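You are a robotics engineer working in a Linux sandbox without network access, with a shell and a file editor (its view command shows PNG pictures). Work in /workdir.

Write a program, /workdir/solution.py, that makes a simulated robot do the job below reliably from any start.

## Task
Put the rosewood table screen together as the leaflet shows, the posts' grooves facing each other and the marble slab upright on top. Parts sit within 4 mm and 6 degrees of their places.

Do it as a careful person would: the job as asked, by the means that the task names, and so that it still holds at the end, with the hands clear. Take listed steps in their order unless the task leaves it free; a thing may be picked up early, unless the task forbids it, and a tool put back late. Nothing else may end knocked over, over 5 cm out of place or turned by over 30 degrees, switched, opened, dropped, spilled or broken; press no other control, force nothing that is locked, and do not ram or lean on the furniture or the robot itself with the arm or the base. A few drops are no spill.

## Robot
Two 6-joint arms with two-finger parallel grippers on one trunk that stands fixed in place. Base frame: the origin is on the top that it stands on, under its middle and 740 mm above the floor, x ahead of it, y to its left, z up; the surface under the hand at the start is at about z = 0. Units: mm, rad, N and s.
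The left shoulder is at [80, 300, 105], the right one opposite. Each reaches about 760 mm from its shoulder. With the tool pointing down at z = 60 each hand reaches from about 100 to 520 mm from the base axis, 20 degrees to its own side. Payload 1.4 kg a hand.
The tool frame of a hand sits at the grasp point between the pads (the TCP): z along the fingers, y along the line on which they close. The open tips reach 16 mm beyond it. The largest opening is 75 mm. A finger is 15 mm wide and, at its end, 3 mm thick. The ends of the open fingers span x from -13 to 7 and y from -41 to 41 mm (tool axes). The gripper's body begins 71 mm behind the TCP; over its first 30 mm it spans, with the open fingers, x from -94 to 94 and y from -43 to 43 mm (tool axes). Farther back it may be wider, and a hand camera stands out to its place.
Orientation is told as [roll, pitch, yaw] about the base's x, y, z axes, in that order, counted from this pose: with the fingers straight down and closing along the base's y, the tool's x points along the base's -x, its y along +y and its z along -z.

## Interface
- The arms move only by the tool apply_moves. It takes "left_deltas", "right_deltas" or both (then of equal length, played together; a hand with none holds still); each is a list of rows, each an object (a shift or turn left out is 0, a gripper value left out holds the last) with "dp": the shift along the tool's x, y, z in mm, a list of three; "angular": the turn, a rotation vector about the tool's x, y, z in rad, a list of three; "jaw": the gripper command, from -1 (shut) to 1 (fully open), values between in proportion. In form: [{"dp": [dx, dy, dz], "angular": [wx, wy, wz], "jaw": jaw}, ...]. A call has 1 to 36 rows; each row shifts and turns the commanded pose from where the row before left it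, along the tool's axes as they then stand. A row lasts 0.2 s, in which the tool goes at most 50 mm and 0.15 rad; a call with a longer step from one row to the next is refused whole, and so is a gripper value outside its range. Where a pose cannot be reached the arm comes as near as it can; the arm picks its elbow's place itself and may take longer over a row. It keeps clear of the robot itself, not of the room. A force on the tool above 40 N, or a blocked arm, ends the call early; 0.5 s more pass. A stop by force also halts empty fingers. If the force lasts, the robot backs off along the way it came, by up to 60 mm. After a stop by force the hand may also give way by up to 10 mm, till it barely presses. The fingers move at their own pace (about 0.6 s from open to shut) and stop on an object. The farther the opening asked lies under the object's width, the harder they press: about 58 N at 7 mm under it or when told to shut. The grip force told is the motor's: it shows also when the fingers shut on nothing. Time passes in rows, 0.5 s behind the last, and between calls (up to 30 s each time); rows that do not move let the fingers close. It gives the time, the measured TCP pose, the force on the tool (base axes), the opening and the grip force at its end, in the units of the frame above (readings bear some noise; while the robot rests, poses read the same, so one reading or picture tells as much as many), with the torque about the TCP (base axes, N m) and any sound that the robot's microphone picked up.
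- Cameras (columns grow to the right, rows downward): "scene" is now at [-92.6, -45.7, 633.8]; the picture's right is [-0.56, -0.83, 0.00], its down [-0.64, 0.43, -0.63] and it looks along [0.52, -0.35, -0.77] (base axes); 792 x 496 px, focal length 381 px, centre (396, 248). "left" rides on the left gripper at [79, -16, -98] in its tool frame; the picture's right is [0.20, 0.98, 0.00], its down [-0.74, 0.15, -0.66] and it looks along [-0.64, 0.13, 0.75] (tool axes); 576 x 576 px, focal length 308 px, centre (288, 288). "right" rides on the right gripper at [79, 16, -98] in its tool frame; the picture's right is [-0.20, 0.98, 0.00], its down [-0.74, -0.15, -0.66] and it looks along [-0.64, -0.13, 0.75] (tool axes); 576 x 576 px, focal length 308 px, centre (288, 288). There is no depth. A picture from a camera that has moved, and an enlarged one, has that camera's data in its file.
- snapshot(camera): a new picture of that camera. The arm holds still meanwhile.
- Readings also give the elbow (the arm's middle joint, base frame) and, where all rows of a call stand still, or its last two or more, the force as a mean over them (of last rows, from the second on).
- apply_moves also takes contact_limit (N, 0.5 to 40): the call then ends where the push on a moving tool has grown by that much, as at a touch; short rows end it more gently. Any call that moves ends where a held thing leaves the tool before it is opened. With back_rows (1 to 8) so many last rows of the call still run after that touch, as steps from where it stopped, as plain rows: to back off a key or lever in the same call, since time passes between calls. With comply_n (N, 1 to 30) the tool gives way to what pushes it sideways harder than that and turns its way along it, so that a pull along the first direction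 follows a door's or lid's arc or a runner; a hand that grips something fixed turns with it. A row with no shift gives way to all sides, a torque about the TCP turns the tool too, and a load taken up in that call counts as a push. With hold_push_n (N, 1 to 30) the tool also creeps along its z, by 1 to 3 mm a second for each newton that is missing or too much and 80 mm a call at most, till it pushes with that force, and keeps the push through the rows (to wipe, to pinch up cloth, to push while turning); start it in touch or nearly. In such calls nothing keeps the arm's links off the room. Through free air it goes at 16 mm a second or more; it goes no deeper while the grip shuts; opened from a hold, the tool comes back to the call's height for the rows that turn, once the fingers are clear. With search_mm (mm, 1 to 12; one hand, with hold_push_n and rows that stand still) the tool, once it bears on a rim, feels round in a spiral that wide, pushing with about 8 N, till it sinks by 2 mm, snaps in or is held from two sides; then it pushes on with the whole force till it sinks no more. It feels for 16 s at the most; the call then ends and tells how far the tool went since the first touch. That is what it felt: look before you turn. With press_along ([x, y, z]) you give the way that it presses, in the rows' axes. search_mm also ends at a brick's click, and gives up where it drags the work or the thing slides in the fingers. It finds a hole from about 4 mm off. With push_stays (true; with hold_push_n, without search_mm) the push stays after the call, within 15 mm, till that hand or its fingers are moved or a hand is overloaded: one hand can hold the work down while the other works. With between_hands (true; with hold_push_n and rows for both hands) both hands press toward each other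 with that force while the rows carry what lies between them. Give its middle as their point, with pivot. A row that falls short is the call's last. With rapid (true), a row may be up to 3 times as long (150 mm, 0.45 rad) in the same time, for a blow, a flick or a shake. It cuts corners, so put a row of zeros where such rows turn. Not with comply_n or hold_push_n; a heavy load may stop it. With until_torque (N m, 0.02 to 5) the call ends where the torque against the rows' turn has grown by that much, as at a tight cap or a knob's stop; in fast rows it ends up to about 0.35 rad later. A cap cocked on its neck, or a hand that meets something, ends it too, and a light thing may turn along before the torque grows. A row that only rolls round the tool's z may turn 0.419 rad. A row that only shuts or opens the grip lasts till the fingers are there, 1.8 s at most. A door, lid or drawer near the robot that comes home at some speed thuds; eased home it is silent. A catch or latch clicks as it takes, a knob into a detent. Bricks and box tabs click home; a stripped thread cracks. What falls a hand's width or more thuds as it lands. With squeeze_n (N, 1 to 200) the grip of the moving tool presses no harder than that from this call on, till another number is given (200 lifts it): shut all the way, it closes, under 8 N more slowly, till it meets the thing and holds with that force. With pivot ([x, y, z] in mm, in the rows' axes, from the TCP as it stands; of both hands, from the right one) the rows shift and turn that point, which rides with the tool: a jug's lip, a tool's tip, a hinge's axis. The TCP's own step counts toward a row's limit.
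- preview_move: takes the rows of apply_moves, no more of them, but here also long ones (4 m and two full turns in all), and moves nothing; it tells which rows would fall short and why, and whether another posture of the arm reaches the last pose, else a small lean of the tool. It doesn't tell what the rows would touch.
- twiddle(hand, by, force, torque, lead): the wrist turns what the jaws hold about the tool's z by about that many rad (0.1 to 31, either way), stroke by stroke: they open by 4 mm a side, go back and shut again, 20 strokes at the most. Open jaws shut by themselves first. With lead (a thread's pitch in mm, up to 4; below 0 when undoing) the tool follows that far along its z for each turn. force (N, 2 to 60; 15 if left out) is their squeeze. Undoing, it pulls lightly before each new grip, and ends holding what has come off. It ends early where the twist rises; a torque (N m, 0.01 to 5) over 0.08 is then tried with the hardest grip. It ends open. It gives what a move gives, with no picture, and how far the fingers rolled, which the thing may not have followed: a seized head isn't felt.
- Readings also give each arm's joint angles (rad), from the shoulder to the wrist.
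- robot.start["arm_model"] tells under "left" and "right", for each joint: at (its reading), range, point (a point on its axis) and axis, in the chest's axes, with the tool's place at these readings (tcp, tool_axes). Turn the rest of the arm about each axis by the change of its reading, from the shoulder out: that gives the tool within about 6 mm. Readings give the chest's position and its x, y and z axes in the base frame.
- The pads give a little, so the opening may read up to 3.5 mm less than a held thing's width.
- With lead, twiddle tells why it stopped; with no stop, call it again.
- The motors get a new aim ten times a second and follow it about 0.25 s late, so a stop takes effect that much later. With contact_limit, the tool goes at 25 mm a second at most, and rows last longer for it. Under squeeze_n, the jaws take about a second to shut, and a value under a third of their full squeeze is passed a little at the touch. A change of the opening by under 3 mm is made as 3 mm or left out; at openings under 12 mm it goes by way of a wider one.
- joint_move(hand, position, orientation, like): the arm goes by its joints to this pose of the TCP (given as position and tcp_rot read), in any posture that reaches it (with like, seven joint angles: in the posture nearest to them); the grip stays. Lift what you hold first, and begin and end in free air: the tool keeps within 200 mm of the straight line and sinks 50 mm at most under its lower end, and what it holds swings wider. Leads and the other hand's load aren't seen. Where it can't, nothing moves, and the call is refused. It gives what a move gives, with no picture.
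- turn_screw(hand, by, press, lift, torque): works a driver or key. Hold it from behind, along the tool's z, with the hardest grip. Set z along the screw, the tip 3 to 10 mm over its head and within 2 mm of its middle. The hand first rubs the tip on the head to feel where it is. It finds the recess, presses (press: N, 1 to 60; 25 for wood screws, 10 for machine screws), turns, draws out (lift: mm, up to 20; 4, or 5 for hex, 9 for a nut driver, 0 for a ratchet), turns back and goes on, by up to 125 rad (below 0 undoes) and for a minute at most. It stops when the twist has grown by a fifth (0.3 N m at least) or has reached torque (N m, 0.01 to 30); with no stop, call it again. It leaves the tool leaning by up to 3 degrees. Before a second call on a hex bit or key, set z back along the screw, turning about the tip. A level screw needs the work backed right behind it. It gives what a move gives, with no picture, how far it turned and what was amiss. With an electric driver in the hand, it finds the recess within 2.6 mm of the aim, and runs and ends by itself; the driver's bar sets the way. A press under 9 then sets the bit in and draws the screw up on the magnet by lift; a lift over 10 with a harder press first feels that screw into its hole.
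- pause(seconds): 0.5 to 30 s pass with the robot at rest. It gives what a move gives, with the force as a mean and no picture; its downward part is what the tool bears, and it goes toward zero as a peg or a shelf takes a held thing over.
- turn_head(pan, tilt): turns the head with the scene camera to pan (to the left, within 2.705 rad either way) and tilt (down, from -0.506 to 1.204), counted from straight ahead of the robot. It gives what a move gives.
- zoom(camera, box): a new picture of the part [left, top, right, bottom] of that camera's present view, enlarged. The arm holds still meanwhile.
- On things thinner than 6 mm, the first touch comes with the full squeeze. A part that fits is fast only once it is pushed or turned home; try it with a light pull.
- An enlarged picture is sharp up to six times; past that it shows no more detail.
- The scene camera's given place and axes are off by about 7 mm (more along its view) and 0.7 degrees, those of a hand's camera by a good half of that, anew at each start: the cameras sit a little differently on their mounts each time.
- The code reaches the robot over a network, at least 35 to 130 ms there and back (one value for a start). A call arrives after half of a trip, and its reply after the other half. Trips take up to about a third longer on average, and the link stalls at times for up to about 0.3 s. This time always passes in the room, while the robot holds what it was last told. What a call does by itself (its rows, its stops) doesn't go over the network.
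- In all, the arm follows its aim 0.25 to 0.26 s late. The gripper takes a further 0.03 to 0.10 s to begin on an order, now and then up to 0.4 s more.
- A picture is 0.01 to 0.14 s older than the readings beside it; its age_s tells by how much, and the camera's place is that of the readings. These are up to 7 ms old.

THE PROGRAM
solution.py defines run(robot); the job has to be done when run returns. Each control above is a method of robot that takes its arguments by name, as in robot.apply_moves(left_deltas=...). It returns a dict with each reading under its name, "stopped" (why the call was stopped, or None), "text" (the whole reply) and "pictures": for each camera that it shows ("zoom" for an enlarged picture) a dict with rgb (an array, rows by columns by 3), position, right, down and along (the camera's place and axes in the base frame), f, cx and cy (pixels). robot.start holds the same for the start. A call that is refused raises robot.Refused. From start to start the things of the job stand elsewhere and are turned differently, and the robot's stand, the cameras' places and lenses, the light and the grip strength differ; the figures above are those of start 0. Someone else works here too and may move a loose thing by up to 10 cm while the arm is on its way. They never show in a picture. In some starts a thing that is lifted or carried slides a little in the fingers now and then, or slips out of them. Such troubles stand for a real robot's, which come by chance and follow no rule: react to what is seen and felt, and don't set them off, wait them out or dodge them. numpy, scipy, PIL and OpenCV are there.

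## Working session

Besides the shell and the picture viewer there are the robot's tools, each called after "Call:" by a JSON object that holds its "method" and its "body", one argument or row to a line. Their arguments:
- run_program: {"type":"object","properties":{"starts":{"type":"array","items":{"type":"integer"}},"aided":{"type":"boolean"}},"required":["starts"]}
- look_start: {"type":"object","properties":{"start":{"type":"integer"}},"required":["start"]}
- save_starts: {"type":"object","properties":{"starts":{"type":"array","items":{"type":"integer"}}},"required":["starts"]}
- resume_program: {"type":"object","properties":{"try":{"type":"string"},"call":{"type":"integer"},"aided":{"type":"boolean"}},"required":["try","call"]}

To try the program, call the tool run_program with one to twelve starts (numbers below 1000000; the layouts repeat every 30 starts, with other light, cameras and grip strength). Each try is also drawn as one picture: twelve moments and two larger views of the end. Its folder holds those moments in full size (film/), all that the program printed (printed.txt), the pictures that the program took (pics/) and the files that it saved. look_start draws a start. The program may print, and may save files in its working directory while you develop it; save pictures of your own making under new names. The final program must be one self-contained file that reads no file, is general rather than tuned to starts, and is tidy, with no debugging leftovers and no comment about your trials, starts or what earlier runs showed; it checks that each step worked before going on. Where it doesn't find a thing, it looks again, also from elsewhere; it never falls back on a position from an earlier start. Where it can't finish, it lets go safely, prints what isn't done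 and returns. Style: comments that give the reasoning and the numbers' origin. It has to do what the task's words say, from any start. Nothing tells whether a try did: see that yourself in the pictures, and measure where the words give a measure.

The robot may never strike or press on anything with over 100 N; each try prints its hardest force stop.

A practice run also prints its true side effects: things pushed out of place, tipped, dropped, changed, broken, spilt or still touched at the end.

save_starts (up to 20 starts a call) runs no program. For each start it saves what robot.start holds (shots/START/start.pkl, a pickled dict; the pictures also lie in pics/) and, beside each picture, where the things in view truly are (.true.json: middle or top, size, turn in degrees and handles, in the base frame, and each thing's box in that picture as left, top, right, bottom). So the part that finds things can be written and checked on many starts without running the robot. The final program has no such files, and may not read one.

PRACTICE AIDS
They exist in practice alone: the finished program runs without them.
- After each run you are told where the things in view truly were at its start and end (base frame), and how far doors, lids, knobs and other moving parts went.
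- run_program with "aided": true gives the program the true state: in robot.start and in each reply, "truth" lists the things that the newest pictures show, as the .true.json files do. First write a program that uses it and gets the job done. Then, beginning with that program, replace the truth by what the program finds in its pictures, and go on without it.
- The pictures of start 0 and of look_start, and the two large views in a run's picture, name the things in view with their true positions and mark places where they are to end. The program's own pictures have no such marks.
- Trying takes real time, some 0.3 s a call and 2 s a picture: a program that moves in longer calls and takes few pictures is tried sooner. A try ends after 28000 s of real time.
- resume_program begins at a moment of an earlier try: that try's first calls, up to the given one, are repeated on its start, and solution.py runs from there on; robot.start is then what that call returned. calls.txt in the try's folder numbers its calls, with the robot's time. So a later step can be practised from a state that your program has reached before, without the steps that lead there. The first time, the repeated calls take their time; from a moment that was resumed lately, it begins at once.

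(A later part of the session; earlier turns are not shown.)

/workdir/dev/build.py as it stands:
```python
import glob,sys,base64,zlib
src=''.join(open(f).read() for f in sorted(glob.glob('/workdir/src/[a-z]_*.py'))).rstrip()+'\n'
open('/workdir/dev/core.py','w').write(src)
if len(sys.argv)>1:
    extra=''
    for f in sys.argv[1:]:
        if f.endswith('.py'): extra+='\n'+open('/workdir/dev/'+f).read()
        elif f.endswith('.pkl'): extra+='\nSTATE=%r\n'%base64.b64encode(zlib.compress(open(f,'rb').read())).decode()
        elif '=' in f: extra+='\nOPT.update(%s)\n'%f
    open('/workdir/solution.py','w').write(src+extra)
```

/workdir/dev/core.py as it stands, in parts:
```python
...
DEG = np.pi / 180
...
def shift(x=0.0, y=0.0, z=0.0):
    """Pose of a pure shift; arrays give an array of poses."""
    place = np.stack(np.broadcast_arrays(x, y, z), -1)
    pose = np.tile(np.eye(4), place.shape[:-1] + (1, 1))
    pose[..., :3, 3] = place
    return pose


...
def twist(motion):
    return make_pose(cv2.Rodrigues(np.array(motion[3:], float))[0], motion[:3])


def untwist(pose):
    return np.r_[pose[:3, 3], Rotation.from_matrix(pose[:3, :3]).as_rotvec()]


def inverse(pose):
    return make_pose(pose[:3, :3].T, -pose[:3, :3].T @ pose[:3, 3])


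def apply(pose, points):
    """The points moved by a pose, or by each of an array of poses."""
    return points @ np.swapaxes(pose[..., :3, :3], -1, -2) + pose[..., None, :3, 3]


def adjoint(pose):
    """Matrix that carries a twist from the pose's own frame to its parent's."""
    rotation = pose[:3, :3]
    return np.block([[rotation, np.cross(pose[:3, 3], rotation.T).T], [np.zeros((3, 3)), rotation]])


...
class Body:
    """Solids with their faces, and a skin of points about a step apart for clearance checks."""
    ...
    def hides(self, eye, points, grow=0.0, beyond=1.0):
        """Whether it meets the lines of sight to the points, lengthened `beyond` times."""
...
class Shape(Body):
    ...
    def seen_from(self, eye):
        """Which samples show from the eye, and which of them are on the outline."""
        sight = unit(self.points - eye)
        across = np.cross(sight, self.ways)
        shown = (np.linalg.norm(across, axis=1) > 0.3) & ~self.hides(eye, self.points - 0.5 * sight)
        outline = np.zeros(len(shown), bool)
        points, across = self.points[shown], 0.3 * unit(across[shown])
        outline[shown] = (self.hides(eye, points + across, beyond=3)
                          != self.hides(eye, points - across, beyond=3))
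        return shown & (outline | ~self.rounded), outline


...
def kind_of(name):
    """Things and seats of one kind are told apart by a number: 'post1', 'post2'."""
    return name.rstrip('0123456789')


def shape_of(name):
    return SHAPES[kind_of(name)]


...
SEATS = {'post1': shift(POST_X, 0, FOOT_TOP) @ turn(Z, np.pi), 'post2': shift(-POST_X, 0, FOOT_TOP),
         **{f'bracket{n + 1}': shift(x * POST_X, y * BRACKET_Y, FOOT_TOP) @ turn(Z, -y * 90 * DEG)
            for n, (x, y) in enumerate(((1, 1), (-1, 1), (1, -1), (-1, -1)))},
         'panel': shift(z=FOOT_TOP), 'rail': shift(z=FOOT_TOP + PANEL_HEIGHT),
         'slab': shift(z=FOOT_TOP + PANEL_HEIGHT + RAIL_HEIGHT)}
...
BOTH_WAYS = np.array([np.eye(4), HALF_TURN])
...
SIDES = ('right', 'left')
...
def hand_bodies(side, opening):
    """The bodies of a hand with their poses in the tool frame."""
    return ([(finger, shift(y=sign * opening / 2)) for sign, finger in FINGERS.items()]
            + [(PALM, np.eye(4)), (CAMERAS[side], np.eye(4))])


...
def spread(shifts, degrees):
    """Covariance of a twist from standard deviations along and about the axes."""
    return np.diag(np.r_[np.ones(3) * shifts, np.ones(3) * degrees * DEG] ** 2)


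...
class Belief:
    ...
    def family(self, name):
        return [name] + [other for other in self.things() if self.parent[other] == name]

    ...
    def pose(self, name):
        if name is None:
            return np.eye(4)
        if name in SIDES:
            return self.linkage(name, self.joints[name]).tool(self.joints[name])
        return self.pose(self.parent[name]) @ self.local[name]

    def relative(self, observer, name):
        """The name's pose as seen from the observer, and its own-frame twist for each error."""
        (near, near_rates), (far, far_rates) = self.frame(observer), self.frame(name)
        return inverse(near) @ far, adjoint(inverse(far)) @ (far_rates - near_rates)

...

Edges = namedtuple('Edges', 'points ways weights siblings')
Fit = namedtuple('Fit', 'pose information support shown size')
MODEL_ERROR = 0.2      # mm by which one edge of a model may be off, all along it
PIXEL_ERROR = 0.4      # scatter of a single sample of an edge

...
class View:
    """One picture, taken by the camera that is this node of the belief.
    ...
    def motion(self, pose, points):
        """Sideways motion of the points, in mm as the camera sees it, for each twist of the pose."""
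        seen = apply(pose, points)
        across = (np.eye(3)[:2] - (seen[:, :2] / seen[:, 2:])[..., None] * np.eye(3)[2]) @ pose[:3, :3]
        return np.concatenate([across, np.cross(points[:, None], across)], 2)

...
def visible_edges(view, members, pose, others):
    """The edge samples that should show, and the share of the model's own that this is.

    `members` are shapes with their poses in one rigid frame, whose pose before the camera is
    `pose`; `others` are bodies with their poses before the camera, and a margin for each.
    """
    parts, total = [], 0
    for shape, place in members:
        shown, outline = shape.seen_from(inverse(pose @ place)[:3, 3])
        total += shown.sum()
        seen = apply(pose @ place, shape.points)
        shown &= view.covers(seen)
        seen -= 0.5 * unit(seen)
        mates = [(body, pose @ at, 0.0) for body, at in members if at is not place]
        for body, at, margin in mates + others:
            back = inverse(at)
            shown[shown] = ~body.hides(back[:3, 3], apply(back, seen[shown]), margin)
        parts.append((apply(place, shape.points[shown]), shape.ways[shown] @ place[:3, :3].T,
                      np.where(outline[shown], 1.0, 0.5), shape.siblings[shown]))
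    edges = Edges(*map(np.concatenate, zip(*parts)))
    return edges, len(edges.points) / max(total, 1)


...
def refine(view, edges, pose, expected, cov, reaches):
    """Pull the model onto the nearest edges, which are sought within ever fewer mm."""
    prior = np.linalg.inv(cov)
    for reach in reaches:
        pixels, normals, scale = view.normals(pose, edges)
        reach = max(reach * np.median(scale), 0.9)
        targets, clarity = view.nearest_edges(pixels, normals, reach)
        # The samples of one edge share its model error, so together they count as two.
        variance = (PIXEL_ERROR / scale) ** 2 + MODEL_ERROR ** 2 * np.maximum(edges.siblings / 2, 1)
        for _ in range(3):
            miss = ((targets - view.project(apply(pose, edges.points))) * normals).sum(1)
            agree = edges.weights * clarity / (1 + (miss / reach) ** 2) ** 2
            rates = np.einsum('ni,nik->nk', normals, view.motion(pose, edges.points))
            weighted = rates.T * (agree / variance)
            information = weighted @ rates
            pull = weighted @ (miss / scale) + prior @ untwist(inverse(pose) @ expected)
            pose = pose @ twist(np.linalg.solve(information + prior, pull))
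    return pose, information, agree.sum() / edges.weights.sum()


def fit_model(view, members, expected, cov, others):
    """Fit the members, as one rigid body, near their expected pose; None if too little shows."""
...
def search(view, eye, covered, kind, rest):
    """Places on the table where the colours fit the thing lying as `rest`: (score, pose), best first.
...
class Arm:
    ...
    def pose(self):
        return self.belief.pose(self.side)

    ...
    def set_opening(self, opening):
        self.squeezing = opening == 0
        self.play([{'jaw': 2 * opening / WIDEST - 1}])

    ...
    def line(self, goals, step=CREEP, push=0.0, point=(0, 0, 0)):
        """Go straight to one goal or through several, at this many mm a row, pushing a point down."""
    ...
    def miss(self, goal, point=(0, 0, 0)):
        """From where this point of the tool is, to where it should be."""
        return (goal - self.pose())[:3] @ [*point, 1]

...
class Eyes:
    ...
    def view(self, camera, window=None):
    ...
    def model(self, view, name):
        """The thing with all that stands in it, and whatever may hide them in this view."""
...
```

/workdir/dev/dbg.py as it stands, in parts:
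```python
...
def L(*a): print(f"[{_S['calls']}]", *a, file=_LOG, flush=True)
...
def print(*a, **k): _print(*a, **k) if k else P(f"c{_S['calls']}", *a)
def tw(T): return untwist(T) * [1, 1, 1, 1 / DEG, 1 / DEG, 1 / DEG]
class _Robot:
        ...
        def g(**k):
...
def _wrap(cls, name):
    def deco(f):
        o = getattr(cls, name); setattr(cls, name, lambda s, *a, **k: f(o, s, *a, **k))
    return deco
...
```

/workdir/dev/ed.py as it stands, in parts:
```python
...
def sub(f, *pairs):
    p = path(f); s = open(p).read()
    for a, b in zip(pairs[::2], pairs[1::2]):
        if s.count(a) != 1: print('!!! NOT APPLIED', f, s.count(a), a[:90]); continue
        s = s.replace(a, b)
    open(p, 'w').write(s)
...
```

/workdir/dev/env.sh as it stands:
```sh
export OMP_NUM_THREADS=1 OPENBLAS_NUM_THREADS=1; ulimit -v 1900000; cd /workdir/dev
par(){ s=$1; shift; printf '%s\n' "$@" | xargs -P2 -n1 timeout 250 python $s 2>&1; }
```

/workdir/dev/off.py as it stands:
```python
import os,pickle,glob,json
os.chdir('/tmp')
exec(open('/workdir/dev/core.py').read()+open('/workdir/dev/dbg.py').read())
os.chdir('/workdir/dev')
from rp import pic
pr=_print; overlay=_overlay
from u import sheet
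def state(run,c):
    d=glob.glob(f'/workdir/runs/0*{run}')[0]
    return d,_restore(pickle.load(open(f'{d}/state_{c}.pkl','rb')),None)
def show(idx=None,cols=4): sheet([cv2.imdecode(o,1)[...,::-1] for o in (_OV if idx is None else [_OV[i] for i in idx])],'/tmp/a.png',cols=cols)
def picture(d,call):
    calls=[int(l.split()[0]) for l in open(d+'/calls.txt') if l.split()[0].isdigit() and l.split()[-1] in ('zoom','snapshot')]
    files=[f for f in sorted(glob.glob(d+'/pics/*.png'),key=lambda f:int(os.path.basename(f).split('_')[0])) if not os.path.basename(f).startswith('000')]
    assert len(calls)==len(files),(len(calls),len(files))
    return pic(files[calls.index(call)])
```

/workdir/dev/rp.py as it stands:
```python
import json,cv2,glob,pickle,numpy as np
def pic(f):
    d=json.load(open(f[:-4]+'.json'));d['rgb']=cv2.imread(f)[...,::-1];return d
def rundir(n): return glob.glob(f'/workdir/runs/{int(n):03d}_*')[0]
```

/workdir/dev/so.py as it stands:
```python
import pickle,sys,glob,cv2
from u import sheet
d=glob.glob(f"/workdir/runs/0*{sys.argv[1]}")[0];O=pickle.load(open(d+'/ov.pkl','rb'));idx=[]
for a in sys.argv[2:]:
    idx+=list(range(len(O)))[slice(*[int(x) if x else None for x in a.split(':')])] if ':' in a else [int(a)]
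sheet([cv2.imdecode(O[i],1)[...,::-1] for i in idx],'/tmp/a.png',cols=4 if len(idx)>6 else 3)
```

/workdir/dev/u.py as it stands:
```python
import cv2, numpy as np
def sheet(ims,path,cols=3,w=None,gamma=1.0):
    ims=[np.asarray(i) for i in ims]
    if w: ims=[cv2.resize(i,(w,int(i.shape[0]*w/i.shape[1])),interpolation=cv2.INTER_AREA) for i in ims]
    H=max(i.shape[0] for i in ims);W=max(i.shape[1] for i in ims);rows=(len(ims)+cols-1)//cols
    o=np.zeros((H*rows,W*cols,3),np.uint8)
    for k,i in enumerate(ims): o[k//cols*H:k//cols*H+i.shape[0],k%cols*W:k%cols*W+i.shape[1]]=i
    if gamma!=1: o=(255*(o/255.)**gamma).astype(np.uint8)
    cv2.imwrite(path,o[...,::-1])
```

```bash
cd /workdir/dev; . ./env.sh; python build.py; cat > c3.py <<'E'
from off import *
d,j=state('23_start12',485)
b=j.belief
O=pickle.load(open(d+'/obs.pkl','rb'))
o=[o for o in O if o['call']==508 and o['name']=='panel'][0]
held=o['cam']@o['measured']; g=inverse(held); pr('tool in panel',tw(g), 'tip', (g@[-3.5,0,17,1])[:3]); pr('belief',tw(inverse(o['local'])))
fr={n:(shape_of(n),b.local[n]) for n in b.family('stand')[1:]}
for sym in BOTH_WAYS:
  for h in (30,22,14,8,4):
    hand=shift(z=h)@SEATS['panel']@sym@g
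    out=[]
    for k,(body,p) in enumerate(hand_bodies('right',7)):
        sk=apply(hand@p,Body(body.solids,1.5).skin)
        for n,(s,P_) in fr.items():
            pts=apply(inverse(P_),sk); dd=(s.faces[...,:3]@pts.T+s.faces[...,3:]).max(1).min(0)
            if dd.min()<9: out.append((k,n,round(dd.min(),1),apply(inverse(hand),sk[dd.argmin()][None])[0].round()))
    pr(h,(b.pose('stand')@hand)[:3,3],out)
E
python c3.py
```

```text
tool in panel [-23.3  -0.   36.8  -0.  158.5   0.4] tip [-13.8   0.   22.3]
belief [-23.3   0.   36.9  -0.1 158.5   0.5]
30 [ 200.8 -534.    94.8] []
22 [ 200.8 -534.    86.8] []
14 [ 200.8 -534.1   78.8] []
8 [ 200.8 -534.1   72.8] [(3, 'post1', np.float64(5.5), array([  33.,    9., -105.]))]
4 [ 200.8 -534.1   68.8] [(3, 'post1', np.float64(2.9), array([  30.,    9., -105.]))]
30 [ 196.9 -487.7   94.8] []
22 [ 196.9 -487.7   86.8] []
14 [ 196.9 -487.7   78.8] []
8 [ 196.9 -487.7   72.8] [(3, 'post2', np.float64(5.6), array([  32.,    4., -105.]))]
4 [ 196.9 -487.7   68.8] [(3, 'post2', np.float64(2.9), array([  29.,    4., -105.]))]
```

```bash
cd /workdir/dev; . ./env.sh; for f in ../runs/01[7-9]*/log.txt ../runs/02*/log.txt; do awk -v f=$f '/plan\(/{on=($0~/-> (panel|rail|slab) /); if(on) printf "\n%s %s %s %s:", f, $5, $9, $11; t=0} on&&/tops/{t++} on&&t>=3&&/line to/{match($0,/miss \[[^]]*\]/); s=substr($0,RSTART+6,RLENGTH-7); n=split(s,a," "); printf " %s", a[n]} on&&/jaw/&&t>=3{printf " |"; on=0}' $f; done | cut -c9-200; echo; ./lg 23_start7 555 600 "credit"
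```

```text
018_start20/log.txt plan(0s) tilt drop:
018_start20/log.txt plan(0s) tilt drop:
018_start20/log.txt plan(0s) tilt drop:
019_start1/log.txt plan(0s) tilt drop:
019_start8/log.txt plan(0s) tilt drop:
019_start8/log.txt plan(0s) tilt drop:
021_start8/log.txt plan(0s) tilt drop: 0.2 0.9 2.5 -0.4 0.1 -0.7 -0.7 -1.3 0. |
021_start8/log.txt plan(0s) tilt drop: 0.2 -1.6 0.1 -0.2 -0.8 -1.2 -3.5 0. |
023_start12/log.txt plan(0s) tilt drop: 0.5 0.3 1.1 0.3 0.1 0.3 0.4 -0.5 -3.1 -8.7 0. 0.3 0.2 0.4 -0. 0.5 8.7 9. 8.2 -0.8 -0.3 0.3 -1. -4.4 3.7 -2.4 -0. |
023_start7/log.txt plan(0s) tilt drop: 0. -1.7 0.1 -0.6 -0.8 -1. -1. -0.7 -0.8 0. 1. |
023_start7/log.txt plan(0s) tilt drop: 0.1 -0.1 1.2 1.2 1.7 1.2 0.5 -1.4 -0.1 |
023_start7/log.txt plan(0s) tilt drop: -5.3 -0.1 -0.2 -0.1 0.3 0.1 -0.2 0.9 0. -1.4 -0.6 -1.5 0.2 -0.6 0.4 1.2 0.1 -0.5 -0.3 -0. 0.3 0.6 -0.6 -1.8 -8.3 -0.6 0. -0.2 0.4 0.1 0.2 2.2 2.6 -2. -2.
023_start7/log.txt plan(0s) tilt drop: -6.5 -0.2 -0.8 0.1 -0.2 -0.1 -0.2 1.3 1.6 -1.2 -1.4 -0.4 -0.5 -0.6 -1.3 -0.3 -0.7 -0.4 -11.8 -0.8 -0.7 -0.7 -0.6 -1.1 -0.7 2.9 2.4 -1.1 -1.5 -1. -4.2 -3.

[555] jaw 30 -> 29.9
[559] fit 227 c559 r holder True 0.58/0.61 sh0.22 f 308 [0.3 -0.1 0. -0. -0.1 -0.1]
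[559] fit 228 c559 r slab True 0.65/0.74 sh0.38 f 308 [0.1 -0.1 -1.8 -0.1 0.3 -0.1]
[560] line to [252.7 23.2 182.5] miss [0.5 -0.2 -0.5] F [3.4 2.5 2.2] w 29.9
[561] fit 229 c561 r holder True 0.80/0.79 sh0.25 f 308 [-0.5 -0.4 -0.3 -0.1 0.1 -0. ]
[561] fit 230 c561 r slab True 0.74/0.77 sh0.35 f 308 [0. 0. -0. -0. 0. -0.]
[562] line to [252.6 23.1 172.5] miss [1.1 0.3 0.2] F [1.9 1.1 1.1] w 29.9
[562] settled [1.1 0.3 0.2] rot [-0. -0. -0.] F [1.9 1.1 1.1]
[563] line to [252.6 23.1 160.5] miss [0.9 -0.2 -0.6] F [2.2 0.4 -0.1] w 29.9
[564] jaw 0.0 -> 13.6
[565] line to [251.7 22.6 188.3] miss [-1.5 -2.1 0.8] F [-2. -1.8 -4. ] w 13.6
[566] line to [251.7 22.6 204.3] miss [-1.3 -1.6 0.5] F [-2.3 -1.7 -4.5] w 13.6
[567] fit 231 c567 r slab True 0.79/0.83 sh0.39 f 308 [0.2 -0.3 0.2 -0.1 -0. -0.2]
[568] fit 232 c568 s post1 True 0.53/0.55 sh0.60 f 1208 [-0. -0. -0. 0.6 0.1 -1.1]
[568] fit 233 c568 s post2 True 0.70/0.70 sh0.75 f 1208 [-0. -0.1 -0. 0.2 -0.1 -0.2]
[568] fit 234 c568 s stand True 0.48/0.48 sh0.59 f 1208 [-0.1 0. 0.1 -0. 0. -0. ]
[573] fit 235 c573 r slab True 0.72/0.85 sh0.39 f 408 [2.2 0. 1. 0.1 -0.8 0. ]
[574] line to [356.5 -237.4 322.1] miss [-1.8 -0.1 -1.1] F [1.5 1.1 -0.6] w 13.6
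[575] fit 236 c575 r slab True 0.84/0.85 sh0.39 f 391 [1. -0.1 0.4 -0. -0.3 0. ]
[575] tops [73.9 1.3] [-74.3 -0.5]
[576] line to [349.1 -235.1 319.9] miss [-1.5 -0.2 -1.7] F [1.8 -0.3 -1.2] w 13.6
[577] line to [349.1 -235.1 319.9] miss [-0. -1.5 0.2] F [1.3 0.6 0.8] w 13.6
[577] settled [0.7 0.1 0.1] rot [-0.1 -0.1 0.6] F [1.3 0.6 0.8]
[580] fit 237 c580 s slab True 0.46/0.52 sh0.28 f 808 [-0.9 -0. -0.4 0.1 0.3 -0.1]
[580] fit 238 c580 s stand True 0.54/0.54 sh0.49 f 808 [-0.1 0.1 -0.1 -0. -0. -0. ]
[581] fit 239 c581 r slab True 0.77/0.85 sh0.40 f 388 [3. -0.2 1.8 -0. -1. 0.1]
[581] tops [73.9 1.3] [-74.3 -0.5]
[582] line to [349. -235.1 318.5] miss [0.7 0.6 0.1] F [0.3 1.9 0.1] w 13.6
[582] settled [0.2 -0.7 0.2] rot [0.1 0.1 -0.5] F [0.3 1.9 0.1]
[582] tops [73.9 1.3] [-74.3 -0.5]
[583] line to [349. -235.1 305.5] miss [-0.3 -0.5 -5.3] F [1.5 1.4 1.6] w 13.6
[584] line to [349. -235.1 310.1] miss [0.1 -0.9 -0.1] F [-0.5 0.9 -0.5] w 13.6
[584] ## rub 3.0 [-2.9 -2.5 -4.6] -> [0.1 -1.1 -4.7]
[585] line to [349. -235.1 310.3] miss [-0.8 0. -0.2] F [-0.4 0.3 2.4] w 13.6
[585] ## rub 3.6 [0.1 -1.1 -4.7] -> [-1.6 -0.1 -4.7]
[586] line to [349. -235.1 310.2] miss [-0.7 -1. -0.1] F [0.2 0.4 -0.7] w 13.6
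[586] ## rub 4.4 [-1.6 -0.1 -4.7] -> [-0.5 -0.9 -4.9]
[587] line to [349. -235.1 310.4] miss [0. -0.9 0.3] F [1.4 0.7 0.8] w 13.6
[587] ## rub 4.4 [-0.5 -0.9 -4.9] -> [0.5 -0.3 -4.7]
[588] line to [349. -235.1 310.2] miss [-0.2 -0.6 0.1] F [2.3 1.4 2.8] w 13.6
[588] ## rub 5.3 [0.5 -0.3 -4.7] -> [0.2 -0.2 -4.7]
[589] line to [349. -235.1 310.3] miss [0.4 -0.3 -0.2] F [1.2 1.5 1.7] w 13.6
[589] ## rub 6.3 [0.2 -0.2 -4.7] -> [0.6 -0.2 -5. ]
[589] ## c589 The slab does not go home.
[590] line to [348.5 -234.9 317.1] miss [-0.8 -0.5 0.9] F [-1.7 -0.4 -5.7] w 13.6
[591] fit 240 c591 s stand risenFalse 0.49/0.49 sh0.47 f 1489 [-0.2 0.1 0.1 -0. 0. 0.1]
[592] line to [348.5 -234.9 333.1] miss [-0.7 -1.2 0. ] F [-2.1 -1.3 -7.6] w 13.6
[593] fit 241 c593 r slab True 0.79/0.91 sh0.39 f 406 [-3. 0.7 -1.7 0.3 1.1 -0.2]
[594] fit 242 c594 s post1 True 0.72/0.72 sh0.27 f 1311 [0. 0.1 -0. -0.1 0.2 -0.2]
[594] fit 243 c594 s post2 True 0.70/0.71 sh0.76 f 1311 [-0. -0.2 -0. 0.2 -0. -0.3]
[594] fit 244 c594 s stand True 0.50/0.50 sh0.50 f 1311 [-0.1 0.2 0.1 -0. 0. 0.1]
[597] fit 245 c597 r slab True 0.87/0.87 sh0.39 f 385 [0.2 -0.1 -0. -0. 0. 0. ]
[598] line to [356.1 -237.1 322.1] miss [-2.4 1.7 -1.4] F [1.2 1.8 -1.2] w 13.6
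[599] fit 246 c599 r post1 True 0.67/0.68 sh0.06 f 378 [0.6 2.6 -0.5 0.1 -0.1 -0.6]
[599] fit 247 c599 r slab True 0.84/0.84 sh0.39 f 378 [0.4 -0.1 0.1 -0. -0.1 0. ]
[599] fit 248 c599 r stand True 0.72 sh0.01 f 378 [-0.1 0. -0. 0. 0. -0.1]
[599] tops [73.7 -0.6] [-74.1 -0.5]
[600] line to [348.6 -236. 320.1] miss [-1. -1.3 -0.6] F [1.5 0.7 -0.2] w 13.6
```

```bash
cd /workdir/dev; . ./env.sh; python so.py 23_start7 231 235 236 237 239 241
```

```text
(no output)
```

View /tmp/a.png

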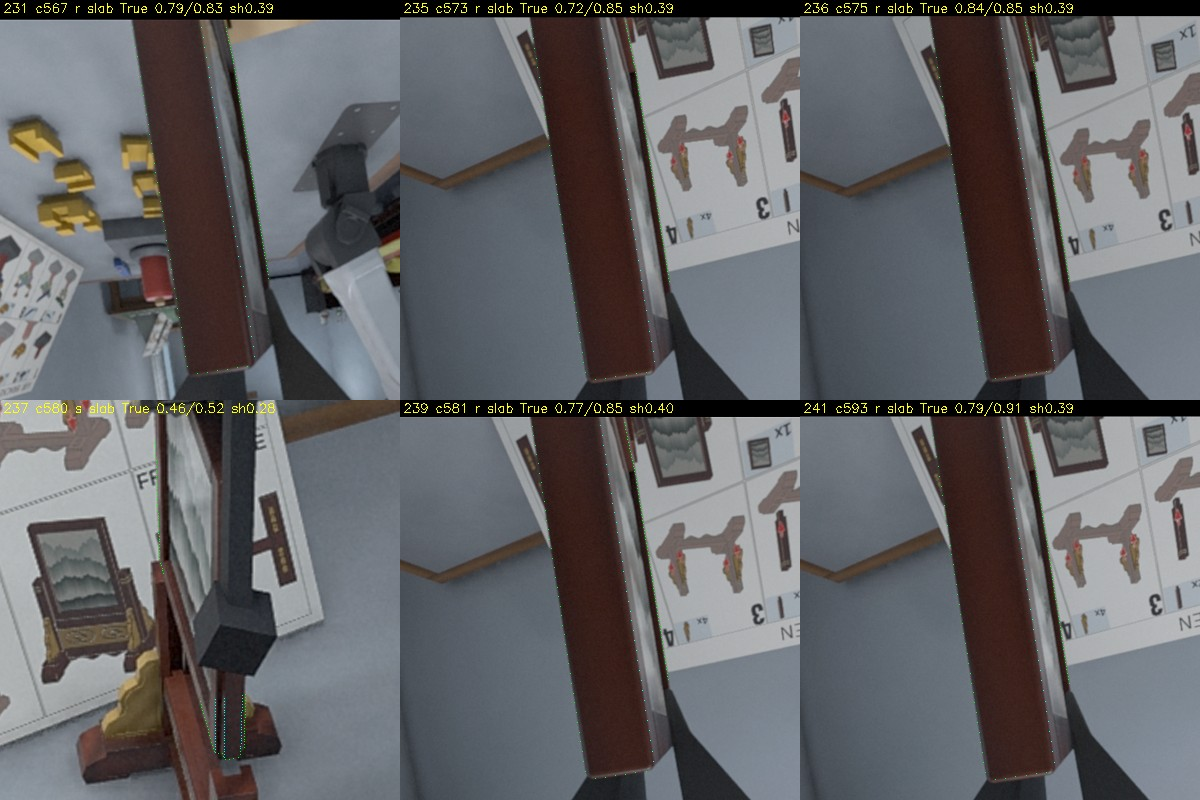

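```bash
cd /workdir/dev; . ./env.sh; cat build.py; cat > x1.py <<'E'
@_wrap(Job, 'lower')
def _(o, s, arm, stages, rubs=()):
    b = s.belief
    def probe(tag, goal):
        v = s.eyes.view(arm.side); out = []
        for n in ('stand', 'post1', 'post2'):
            exp = b.relative(v.camera, n)[0]
            f = fit_model(v, [(shape_of(n), np.eye(4))], exp, spread(2, 2), [x for x in s.eyes.model(v, n)[1]] + [(shape_of(m), b.relative(v.camera, m)[0], 0.5) for m in b.family('stand')[1:] if n == 'stand'])
            if f: out.append((n, round(f.support, 2), tw(inverse(b.local[n] if n == 'stand' and 0 else np.eye(4)) @ inverse(exp) @ f.pose)))
        L('PROBE', tag, 'panel in stand', tw(b.relative('stand', 'panel')[0]), 'T', _S['last']['right_wrist_torque'], *out)
        if _S['truth']:
            L('   TRUTH', [{k: t[k] for k in t if k in ('name', 'middle', 'turn', 'tilt', 'top')} for t in _S['truth'] if 'panel' in t['name'] or 'stand' in t['name'] or 'post' in t['name']])
    for k, (way, point, allowed) in enumerate(stages):
        arm.line(way)
        if k > 5: probe(k, way[-1])
    arm.line(shift(z=-arm.miss(way[-1])[2]) @ way[-1]); probe('relax', None)
    arm.set_opening(20); probe('open', None)
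    s.robot.pause(seconds=3); probe('wait', None)
    raise SystemError('done')
E
cat dbg.py x1.py > dbgx.py; python build.py dbgx.py maxsteps=1 ../runs/023_start12/state_485.pkl
```

```text
import glob,sys,base64,zlib
src=''.join(open(f).read() for f in sorted(glob.glob('/workdir/src/[a-z]_*.py'))).rstrip()+'\n'
open('/workdir/dev/core.py','w').write(src)
if len(sys.argv)>1:
    extra=''
    for f in sys.argv[1:]:
        if f.endswith('.py'): extra+='\n'+open('/workdir/dev/'+f).read()
        elif f.endswith('.pkl'): extra+='\nSTATE=%r\n'%base64.b64encode(zlib.compress(open(f,'rb').read())).decode()
        elif '=' in f: extra+='\nOPT.update(%s)\n'%f
    open('/workdir/solution.py','w').write(src+extra)
```

Call:
{"method": "resume_program", "body": {
  "try": "023_start12",
  "call": 485,
  "aided": true
}}

```text
start 12: the program ran to its end; ended at 902 s after 47 calls; force stops 0; side effects: none; picture: runs/024_start12/film.png
truly, at the start (base frame, mm): screen stand middle [270.0, -301.0, 14.0], turned -59.0 degrees; grooved post middle [91.0, -466.0, 9.0], turned 80.0 degrees; grooved post middle [322.0, -556.0, 9.0], turned 85.0 degrees; carved bracket middle [160.0, 7.0, 46.0], turned 178.0 degrees; carved bracket middle [158.0, -33.0, 46.0], turned 178.0 degrees; carved bracket middle [157.0, -73.0, 46.0], turned 178.0 degrees; carved bracket middle [155.0, -113.0, 46.0], turned 178.0 degrees; carved panel middle [206.0, -55.0, 25.0], turned -92.0 degrees; cross rail middle [415.0, -354.0, 8.0], turned -98.0 degrees; marble slab middle [251.0, -56.0, 89.0], turned -92.0 degrees; large cap block middle [413.0, 260.0, 18.0], turned -82.0 degrees; small block middle [306.0, 275.0, 11.0], turned -6.0 degrees; column plinth middle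 [328.0, 400.0, 69.0], turned -90.0 degrees; small block middle [378.0, 175.0, 11.0], turned 10.0 degrees; small block middle [306.0, 207.0, 11.0], turned -87.0 degrees; small block middle [238.0, 275.0, 11.0], turned -83.0 degrees
truly, at the end (base frame, mm): screen stand middle [199.0, -511.0, 14.0], turned -85.0 degrees; grooved post middle [193.0, -433.0, 82.0], turned -85.0 degrees; grooved post middle [205.0, -589.0, 82.0], turned 94.0 degrees; carved bracket middle [221.0, -431.0, 53.0], turned 5.0 degrees; carved bracket middle [176.0, -591.0, 53.0], turned -175.0 degrees; carved bracket middle [163.0, -436.0, 53.0], turned -175.0 degrees; carved bracket middle [234.0, -586.0, 53.0], turned 5.0 degrees; carved panel middle [199.0, -512.0, 47.0], turned 95.0 degrees; cross rail middle [415.0, -354.0, 8.0], turned -98.0 degrees; marble slab middle [252.0, -57.0, 89.0], turned -92.0 degrees; column plinth middle [328.0, 400.0, 69.0], turned -90.0 degrees; small block middle [306.0, 275.0, 11.0], turned -6.0 degrees; small block middle [306.0, 207.0, 11.0], turned -87.0 degrees; large cap block middle [413.0, 260.0, 18.0], turned -82.0 degrees; small block middle [378.0, 175.0, 11.0], turned 10.0 degrees; small block middle [388.0, 110.0, 11.0], turned -76.0 degrees
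EXC SystemError('done')
plr
end calls 532 pics 15 real 697s sim 902s
```

```bash
cd /workdir/dev; . ./env.sh; grep -E "PROBE|line to|jaw|TRUTH" ../runs/024_start12/log.txt | tail -26 | sed -E 's/ +/ /g; s/np.float64//g; s/array//g' | cut -c1-330
```

```text
[513] line to [ 196.6 -487.2 187.8] miss [ 1.3 0.5 -0. ] F [ 1.7 -1.9 0.6] w 7.0
[514] line to [ 196.3 -482.5 178.8] miss [-0.4 -0.7 0.1] F [ 0.7 -0.8 1.4] w 7.0
[515] line to [ 196.7 -487.1 171.8] miss [-0.8 -1.3 0.9] F [-0.3 0.6 -0.9] w 7.0
[516] line to [ 196.8 -487.1 157.3] miss [-0.1 -0.6 -0.2] F [ 2.1 -0.1 1. ] w 7.0
[517] line to [ 196.8 -487.1 142.8] miss [ 0.6 0.1 -0.6] F [ 2.2 -1.7 1.9] w 7.0
[518] line to [ 196.8 -487.1 128.3] miss [-0.7 -0.1 -0.7] F [ 0.6 -1.8 3.5] w 7.0
[519] line to [ 196.8 -487.1 113.8] miss [ 0.1 0.2 -0.5] F [ 1.4 -1.4 1.5] w 7.0
[520] PROBE 6 panel in stand [ 0.4 -1.1 77.1 0.3 -0.4 -179.7] T [0.04, 0.0, 0.0] ('stand', (0.59), ([ 0.5, 0. , 0.3, -0.1, 0.5, 0. ])) ('post2', (0.81), ([ 0.5, 0.5, -0. , 0.1, -0.4, 0.2]))
[520] TRUTH [{'name': 'screen stand', 'tilt': 0}, {'name': 'grooved post', 'tilt': 0}, {'name': 'grooved post', 'tilt': 0}, {'name': 'carved panel', 'tilt': 1}]
[521] line to [ 196.8 -487.1 99.3] miss [-0.1 0. -0.2] F [ 0.9 -1.2 0.7] w 7.0
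[522] PROBE 7 panel in stand [ 0.5 -1.1 62.1 0.1 -0.4 -179.6] T [0.01, 0.03, -0.02] ('stand', (0.6), ([-0.3, -0.5, 0.2, -0. , -0. , 0.1])) ('post2', (0.81), ([ 0.4, 0.6, 0.3, 0. , -0.5, 0.2]))
[522] TRUTH [{'name': 'screen stand', 'tilt': 0}, {'name': 'grooved post', 'tilt': 1}, {'name': 'grooved post', 'tilt': 0}, {'name': 'carved panel', 'tilt': 1}]
[523] line to [ 196.8 -487.1 84.8] miss [-0.6 -0.1 -0.4] F [-0.7 -0.8 0.8] w 7.0
[524] PROBE 8 panel in stand [ 0.3 -1.2 47.8 0.4 -0.2 -179.6] T [0.04, 0.06, 0.02] ('stand', (0.6), ([-0.4, -0.6, -0. , 0.1, 0. , 0.1])) ('post2', (0.81), ([ 0.4, 0.6, 0.4, 0. , -0.1, 0.3]))
[524] TRUTH [{'name': 'screen stand', 'tilt': 0}, {'name': 'grooved post', 'tilt': 0}, {'name': 'grooved post', 'tilt': 0}, {'name': 'carved panel', 'tilt': 1}]
[525] line to [ 196.8 -487.1 70.3] miss [-0.2 0.4 -0.1] F [0.8 0. 1.6] w 7.0
[526] PROBE 9 panel in stand [ 0. -1.1 33.1 0.4 -0.2 -179.6] T [0.07, 0.05, -0.01] ('stand', (0.68), ([-0.7, -0.5, 0.2, 0. , -0. , 0.1])) ('post2', (0.81), ([0.5, 0.7, 0. , 0.1, 0. , 0.1]))
[526] TRUTH [{'name': 'screen stand', 'tilt': 0}, {'name': 'grooved post', 'tilt': 0}, {'name': 'grooved post', 'tilt': 0}, {'name': 'carved panel', 'tilt': 1}]
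[527] line to [ 196.8 -487.1 70.4] miss [0. 0.3 0.3] F [0.5 0.2 0.9] w 7.0
[528] PROBE relax panel in stand [ -0. -1. 32.9 0.4 -0.2 -179.6] T [0.08, 0.02, 0.01] ('stand', (0.68), ([-0.7, -0.5, 0.2, 0. , 0. , 0. ])) ('post2', (0.8), ([0.6, 0.6, 0. , 0.1, 0. , 0.1]))
[528] TRUTH [{'name': 'screen stand', 'tilt': 0}, {'name': 'grooved post', 'tilt': 0}, {'name': 'grooved post', 'tilt': 0}, {'name': 'carved panel', 'tilt': 1}]
[529] jaw 20 -> 19.8
[530] PROBE open panel in stand [ -0.2 -1.1 32.9 0.5 -0.6 -179.8] T [0.02, 0.05, -0.02] ('stand', (0.77), ([-1.1, 0.2, 0.3, 0.1, 0.1, -0.2])) ('post2', (0.75), ([ 0.9, 0.2, -0. , 0.2, 0.1, -0.1]))
[530] TRUTH [{'name': 'screen stand', 'tilt': 0}, {'name': 'grooved post', 'tilt': 0}, {'name': 'grooved post', 'tilt': 0}, {'name': 'carved panel', 'tilt': 0}]
[532] PROBE wait panel in stand [ -0. -1. 32.6 0.6 -0.5 -179.8] T [0.04, -0.02, 0.03] ('stand', (0.76), ([-1.1, 0.2, 0.2, 0.1, 0.1, -0.1])) ('post2', (0.78), ([ 0.9, 0.2, -0. , 0.1, 0.1, -0.1]))
[532] TRUTH [{'name': 'screen stand', 'tilt': 0}, {'name': 'grooved post', 'tilt': 0}, {'name': 'grooved post', 'tilt': 0}, {'name': 'carved panel', 'tilt': 0}]
```

```bash
cd /workdir/dev; . ./env.sh; cat > rubs.py <<'E'
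import glob,re,sys
for f in sorted(glob.glob(f'/workdir/runs/{sys.argv[1]}/log.txt')):
    out=[];cur=None
    for l in open(f):
        m=re.search(r'plan\(\d+s\) (\w+):(\w) -> (\S+).*tilt (\d+)',l)
        if m: cur=[m[1][0]+m[1][-1]+('' if m[3][0]!='(' else '>')+'/'+m[4]]; out.append(cur)
        m=re.search(r'## (rub|peck) \S+ \[(.*?)\] -> \[(.*?)\]',l)
        if m and cur:
            a=float(m[2].split()[2]);b=float(m[3].split()[2])
            if len(cur)==1 or cur[-1][-1] in '!T' or abs(float(cur[-1].split(':')[-1])+a)>0.15: cur.append(f'{-a:.1f}:{-b:.1f}')
            else: cur.append(f'{-b:.1f}')
        if 'does not go' in l and cur: cur.append('!')
        if 'Trouble' in l and cur: cur.append('T')
    print(f.split('/')[-2][1:],' | '.join(' '.join(c) for c in out if '>' not in c[0] or len(c)>1))
E
python rubs.py '02[0-3]*'; python rubs.py '019*'
```

```text
21_start8 rl/30 | sb/58 T T T T T
22_start12 p1/72 3.4:-9.5 | p2/72 | p2/48 3.5:3.2 3.1 3.0 10.5:10.0 8.3 8.1 ! 3.6:3.3 3.2 3.0 3.1 2.9 10.4:10.6 ! 8.3:8.3 8.3 5.9 -0.6 T
22_start15 rl>/15 T
22_start2 p1/55 | p2/63 | p2/48 | b4/10 | b1/55 3.5:-1.4 | b2>/15 T T T T
22_start6 sd>/20 ! ! T T T T T T
23_start12 p2/63 T T T | p2/72 T | p1/63 4.0:-3.6 | p2/63 18.8:27.0 35.8 44.2 51.6 58.5 67.0 ! 9.7:0.8 9.9:2.8 T | p2/48 3.9:-2.1 | b3/10 | b2/10 3.6:-0.7 | b4/10 6.2:5.4 5.4 5.8 5.7 5.6 5.3 ! 3.9:0.7 | b1/10 5.3:5.4 4.9 | pl/22 8.7:8.5 8.1 7.8 7.3 7.3 6.6 ! T 4.6:0.7 T
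23_start15 p2/72 6.5:6.7 -8.2 8.5:3.5 | p1/70 | p1/48 8.6:1.6 | b1>/24 T T 6.7:7.0 6.9 7.0 7.1 7.0 6.9 ! T T T T T T T T T T T T T
23_start32 p1/55 3.1:-12.5 7.3:1.8 | p2/55 | p2/48 | b1>/30 T T T T
23_start36 p2/63 T T T T T T T T T T T T T T T
23_start7 sd>/0 T | p1/55 3.3:-10.2 | p2/63 3.1:-4.2 | p2/48 | b1/55 | b2/0 | b3/55 | b4>/15 T | b4/0 | pl/22 | rl/22 | sb/50 4.6:4.7 4.7 4.9 4.7 4.7 5.0 ! 8.4:9.0 9.0 9.3 8.9 8.9 8.7 ! T | sb/58 5.0:5.1 5.2 4.9 4.9 4.9 5.1 ! 9.0:8.9 8.8 8.9 8.8 8.9 8.7 ! T
19_start1 p1/55 3.3:-0.7 | p2/63 16.0:6.3 | p2/48 | b1/55 | b2/55 | b3>/12 ! | b3/55 | b3/55 14.3:7.9 | b4/0 | pl/22 T T T T T T T T T T T T
19_start4 sd>/0 T
19_start8 p1/63 | p2/63 | p2/48 4.8:0.4 | b1/55 | b2/55 | b2/55 11.6:0.8 | b3/48 12.9:7.1 | b4/0 | pl/22 | rl/30 86.5:84.6 83.6 80.6:78.4 78.9 79.0 78.7 78.4 ! 86.6:85.2 85.3 85.3 85.2 85.1 84.9 84.7 ! T
19_start9 p1/63 16.4:6.2 | p1/48 | p2/63 | p2/48 T T T T
```

```bash
cd /workdir/dev; . ./env.sh; cp -r ../src src_bak4; cat ed.py; cat > e1.py <<'E'
from ed import *
sub('a_geometry',
'''        """Which samples show from the eye, and which of them are on the outline."""''',
'''        """Which samples show from the eye, and for those on the outline the side (1, -1) of the air."""''',
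'''        outline = np.zeros(len(shown), bool)
''','''        air = np.zeros(len(shown))
''',
'''        outline[shown] = (self.hides(eye, points + across, beyond=3)
                          != self.hides(eye, points - across, beyond=3))
        return shown & (outline | ~self.rounded), outline''',
'''        air[shown] = 1.0 * self.hides(eye, points - across, beyond=3) - self.hides(eye, points + across, beyond=3)
        return shown & ((air != 0) | ~self.rounded), air''')
sub('e_vision',
"'points ways weights siblings'","'points ways weights siblings air'",
'''PIXEL_ERROR = 0.4 ''','''HALO = 0.2             # mm by which blur and rounded corners widen or narrow a whole outline
PIXEL_ERROR = 0.4 ''',
'shown, outline = shape.seen_from','shown, air = shape.seen_from',
'np.where(outline[shown], 1.0, 0.5), shape.siblings[shown]))','np.where(air[shown], 1.0, 0.5), shape.siblings[shown], air[shown]))',
'''    """Pull the model onto the nearest edges, which are sought within ever fewer mm."""
    prior = np.linalg.inv(cov)
''','''    """Pull the model onto the nearest edges, which are sought within ever fewer mm.

    The halo is fitted as a seventh unknown, or a thin part's width would pass for its distance.
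    """
    prior, halo = np.linalg.inv(np.pad(cov, (0, 1)) + np.diag([0] * 6 + [HALO ** 2])), 0.0
''',
'''.points))) * normals).sum(1)
''','''.points))) * normals).sum(1) - halo * edges.air * scale
''',
'''rates = np.einsum('ni,nik->nk', normals, view.motion(pose, edges.points))''',
'''rates = np.c_[np.einsum('ni,nik->nk', normals, view.motion(pose, edges.points)), edges.air]''',
'''            pull = weighted @ (miss / scale) + prior @ untwist(inverse(pose) @ expected)
            pose = pose @ twist(np.linalg.solve(information + prior, pull))
    return pose, information, agree''',
'''            pull = weighted @ (miss / scale) + prior @ np.r_[untwist(inverse(pose) @ expected), -halo]
            step = np.linalg.solve(information + prior, pull)
            pose, halo = pose @ twist(step[:6]), halo + step[6]
    information -= np.outer(information[6], information[6]) / (information + prior)[6, 6]
    return pose, information[:6, :6], agree''')
E
python e1.py; python build.py; cat > c4.py <<'E'
from off import *
import sys
def hands(side,cam,w): return [(b,inverse(cam)@p,1.0) for b,p in hand_bodies(side,w)[:3]]
W={'post':19,'bracket':7,'panel':7,'rail':17,'slab':13.6,'stand':17}
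for run in sys.argv[1:]:
  d=glob.glob('/workdir/runs/0*'+run)[0];O=pickle.load(open(d+'/obs.pkl','rb'));first={};last=None
  for o in O:
    n=o['name']
    if o['parent'] not in SIDES: 
        first.pop(n,None); continue
    if o['observer']=='scene camera' or n=='stand': continue
    side=o['parent']; 
    new=n not in first
    first.setdefault(n,o['local'])
    exp=inverse(o['cam'])@first[n]
    v=View("r",picture(d,o["call"]));mem=[(shape_of(n),np.eye(4))];oth=hands(side,o['cam'],W[kind_of(n)])
    A=adjoint(inverse(first[n])); free=A@spread([7,.5,7],np.array([2.5,8,2.5]))@A.T; tight=A@spread([.7,.4,.7],np.array([.8,.8,.8]))@A.T
    row=[]
    for H in (0.001,0.2):
        HALO=H
        a=fit_model(v,mem,exp,tight,oth);b=fit_model(v,mem,exp,free,oth)
        if not a or not b: continue
        t=tw(first[n]@inverse(exp)@b.pose@inverse(first[n]))
        sd=np.sqrt(np.diag(inverse.__globals__['np'].linalg.inv(adjoint(inverse(first[n])).T@b.information@adjoint(inverse(first[n]))+np.linalg.inv(spread([7,.5,7],np.array([2.5,8,2.5]))))))
        row.append(f'{a.support:.2f}/{b.support:.2f} x{t[0]:5.1f} z{t[2]:5.1f} p{t[4]:5.1f} sd {sd[0]:.1f} {sd[2]:.1f} {sd[4]/DEG:.1f}')
    if new or o['call']%3==0: pr(run[-2:],o['call'],n[:2]+n[-1],'*' if new else ' ',' | '.join(row))
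E
par c4.py 23_start7 23_start12
```

```text
def path(f): return f if '/' in f else '/workdir/src/' + f + ('' if f.endswith('.py') else '.py')
def sub(f, *pairs):
    p = path(f); s = open(p).read()
    for a, b in zip(pairs[::2], pairs[1::2]):
        if s.count(a) != 1: print('!!! NOT APPLIED', f, s.count(a), a[:90]); continue
        s = s.replace(a, b)
    open(p, 'w').write(s)
def between(f, start, end, new):
    p = path(f); s = open(p).read(); a = s.index(start); b = s.index(end, a) if end else len(s)
    open(p, 'w').write(s[:a] + new + s[b:])
12 108 po2 * 0.34/0.47 x -3.2 z  3.7 p  4.2 sd 1.8 2.9 2.1 | 0.34/0.47 x -3.2 z  3.7 p  4.2 sd 1.8 2.9 2.1
12 199 po1 * 0.58/0.60 x -0.7 z  1.2 p  1.9 sd 1.3 2.3 1.5 | 0.58/0.60 x -0.7 z  1.2 p  1.9 sd 1.3 2.3 1.5
12 232 po2 * 0.67/0.67 x -0.9 z -0.5 p  0.4 sd 1.0 1.9 1.4 | 0.67/0.67 x -0.9 z -0.5 p  0.4 sd 1.0 1.9 1.4
12 261 po2   0.41/0.48 x -0.8 z  2.0 p  5.1 sd 1.4 2.4 1.9 | 0.41/0.48 x -0.8 z  2.0 p  5.1 sd 1.4 2.4 1.9
12 264 po2   0.39/0.51 x -1.2 z  2.5 p  6.4 sd 1.5 2.5 2.0 | 0.39/0.51 x -1.2 z  2.5 p  6.4 sd 1.5 2.5 2.0
12 302 po2 * 0.73/0.79 x -1.8 z  1.2 p  1.4 sd 0.9 2.3 0.9 | 0.73/0.79 x -1.8 z  1.2 p  1.4 sd 0.9 2.3 0.9
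12 306 po2   0.71/0.82 x -1.9 z  1.3 p  1.9 sd 1.1 2.8 1.1 | 0.71/0.82 x -1.9 z  1.3 p  1.9 sd 1.1 2.8 1.1
12 338 br3 * 0.70/0.69 x -1.3 z  2.5 p  4.0 sd 1.3 1.7 0.4 | 0.70/0.69 x -1.3 z  2.5 p  4.0 sd 1.3 1.7 0.4
12 372 br2 * 0.79/0.70 x -3.1 z  5.3 p  3.3 sd 1.2 1.5 0.3 | 0.79/0.70 x -3.1 z  5.3 p  3.3 sd 1.2 1.5 0.3
12 378 br2   0.70/0.73 x -3.4 z  4.1 p -0.0 sd 1.1 1.6 0.3 | 0.70/0.73 x -3.4 z  4.1 p -0.0 sd 1.1 1.6 0.3
12 408 br4 * 0.79/0.74 x -1.5 z  2.3 p  4.2 sd 1.3 1.7 0.4 | 0.79/0.74 x -1.5 z  2.3 p  4.2 sd 1.3 1.7 0.4
12 432 br4   0.58/0.81 x -3.6 z  4.9 p -1.3 sd 1.1 1.8 0.3 | 0.58/0.81 x -3.6 z  4.9 p -1.3 sd 1.1 1.8 0.3
12 435 br4   0.60/0.77 x -3.3 z  7.0 p  3.7 sd 1.2 1.5 0.4 | 0.60/0.77 x -3.3 z  7.0 p  3.7 sd 1.2 1.5 0.4
12 463 br1 * 0.80/0.80 x  2.4 z -4.3 p -1.7 sd 1.0 1.6 0.3 | 0.80/0.80 x  2.4 z -4.3 p -1.7 sd 1.0 1.6 0.3
12 498 pal * 0.71/0.68 x -1.6 z -0.9 p -0.5 sd 0.5 2.3 0.8 | 0.71/0.68 x -1.6 z -0.9 p -0.5 sd 0.5 2.3 0.8
12 537 pal   0.67/0.68 x -0.8 z -1.8 p -1.4 sd 1.0 2.3 1.8 | 0.67/0.68 x -0.8 z -1.8 p -1.4 sd 1.0 2.3 1.8
t7 141 po1 * 0.56/0.62 x -1.8 z  0.4 p  1.7 sd 1.7 2.5 1.7 | 0.56/0.62 x -1.8 z  0.4 p  1.7 sd 1.7 2.5 1.7
t7 175 po2 * 0.53/0.67 x  1.0 z -2.3 p -0.8 sd 1.2 1.8 1.5 | 0.53/0.67 x  1.0 z -2.3 p -0.8 sd 1.2 1.8 1.5
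t7 211 po2 * 0.69/0.78 x -0.6 z  1.6 p  1.3 sd 1.4 3.0 1.2 | 0.69/0.78 x -0.6 z  1.6 p  1.3 sd 1.4 3.0 1.2
t7 245 br1 * 0.71/0.74 x -1.5 z  3.5 p  1.6 sd 0.9 1.6 1.1 | 0.71/0.74 x -1.5 z  3.5 p  1.6 sd 0.9 1.6 1.1
t7 252 br1   0.56/0.67 x  3.6 z  1.2 p  0.5 sd 0.4 0.8 0.9 | 0.56/0.67 x  3.6 z  1.2 p  0.5 sd 0.4 0.8 0.9
t7 279 br2 * 0.54/0.54 x  2.8 z -6.0 p -1.9 sd 1.1 2.0 0.7 | 0.54/0.54 x  2.8 z -6.0 p -1.9 sd 1.1 2.0 0.7
t7 282 br2   0.61/0.61 x -0.8 z  0.7 p -0.7 sd 0.8 1.3 0.7 | 0.61/0.61 x -0.8 z  0.7 p -0.7 sd 0.8 1.3 0.7
t7 303 br2 * 0.75/0.75 x  1.9 z -3.0 p -1.4 sd 1.3 1.7 0.6 | 0.75/0.75 x  1.9 z -3.0 p -1.4 sd 1.3 1.7 0.6
t7 334 br3 * 0.50/0.48 x  1.8 z -4.2 p -0.4 sd 0.5 0.6 0.5 | 0.50/0.48 x  1.8 z -4.2 p -0.4 sd 0.5 0.6 0.5
t7 339 br3   0.71/0.70 x -0.0 z -0.3 p -1.3 sd 0.6 1.0 0.5 | 0.71/0.70 x -0.0 z -0.3 p -1.3 sd 0.6 1.0 0.5
t7 358 br3 * 0.63/0.62 x -0.1 z -0.4 p  0.5 sd 0.4 0.8 0.9 | 0.63/0.62 x -0.1 z -0.4 p  0.5 sd 0.4 0.8 0.9
t7 363 br3   0.73/0.72 x  0.1 z -0.0 p -0.3 sd 0.3 0.6 0.7 | 0.73/0.72 x  0.1 z -0.0 p -0.3 sd 0.3 0.6 0.7
t7 369 br3   0.65/0.65 x -0.0 z  0.1 p  0.0 sd 0.3 0.6 0.7 | 0.65/0.65 x -0.0 z  0.1 p  0.0 sd 0.3 0.6 0.7
t7 431 br4 * 0.60/0.64 x  1.0 z -2.4 p -0.9 sd 1.1 1.1 1.1 | 0.60/0.64 x  1.0 z -2.4 p -0.9 sd 1.1 1.1 1.1
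t7 458 br4 * 0.78/0.78 x -0.3 z -0.2 p  0.2 sd 1.3 1.6 0.7 | 0.78/0.78 x -0.3 z -0.2 p  0.2 sd 1.3 1.6 0.7
t7 489 pal * 0.61/0.61 x -1.4 z -1.8 p -1.1 sd 0.6 2.4 0.9 | 0.61/0.61 x -1.4 z -1.8 p -1.1 sd 0.6 2.4 0.9
t7 528 ral * 0.65/0.66 x -0.8 z  0.7 p -0.2 sd 0.5 1.3 0.4 | 0.65/0.66 x -0.8 z  0.7 p -0.2 sd 0.5 1.3 0.4
t7 534 ral   0.77/0.79 x -0.8 z  0.6 p -0.1 sd 0.5 1.3 0.4 | 0.77/0.79 x -0.8 z  0.6 p -0.1 sd 0.5 1.3 0.4
t7 567 slb * 0.78/0.82 x -0.4 z  0.1 p  0.0 sd 1.4 2.4 1.6 | 0.78/0.82 x -0.4 z  0.1 p  0.0 sd 1.4 2.4 1.6
t7 573 slb   0.73/0.83 x -0.7 z -0.9 p -0.8 sd 1.4 2.2 1.6 | 0.73/0.83 x -0.7 z -0.9 p -0.8 sd 1.4 2.2 1.6
t7 597 slb   0.74/0.85 x -0.8 z -0.9 p -0.6 sd 1.5 2.2 1.6 | 0.74/0.85 x -0.8 z -0.9 p -0.6 sd 1.5 2.2 1.6
t7 633 slb   0.79/0.84 x  3.9 z  2.2 p -0.5 sd 1.4 2.7 1.9 | 0.79/0.84 x  3.9 z  2.2 p -0.5 sd 1.4 2.7 1.9
t7 639 slb   0.81/0.87 x  4.8 z  3.2 p  0.1 sd 1.5 2.5 1.8 | 0.81/0.87 x  4.8 z  3.2 p  0.1 sd 1.5 2.5 1.8
t7 665 slb * 0.64/0.77 x  5.0 z -9.1 p  0.3 sd 1.8 1.8 2.0 | 0.64/0.77 x  5.0 z -9.1 p  0.3 sd 1.8 1.8 2.0
t7 693 slb   0.56/0.84 x 11.0 z -7.0 p -2.6 sd 2.0 2.4 2.6 | 0.56/0.84 x 11.0 z -7.0 p -2.6 sd 2.0 2.4 2.6
t7 723 slb   0.57/0.88 x 11.1 z -7.0 p -1.9 sd 1.8 2.2 2.4 | 0.57/0.88 x 11.1 z -7.0 p -1.9 sd 1.8 2.2 2.4
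t7 729 slb   0.57/0.89 x 11.1 z -7.1 p -2.0 sd 1.8 2.2 2.3 | 0.57/0.89 x 11.1 z -7.1 p -2.0 sd 1.8 2.2 2.3
```

```bash
cd /workdir/dev; . ./env.sh; python so.py 23_start12 146 147 148 154 166 167
```

```text
(no output)
```

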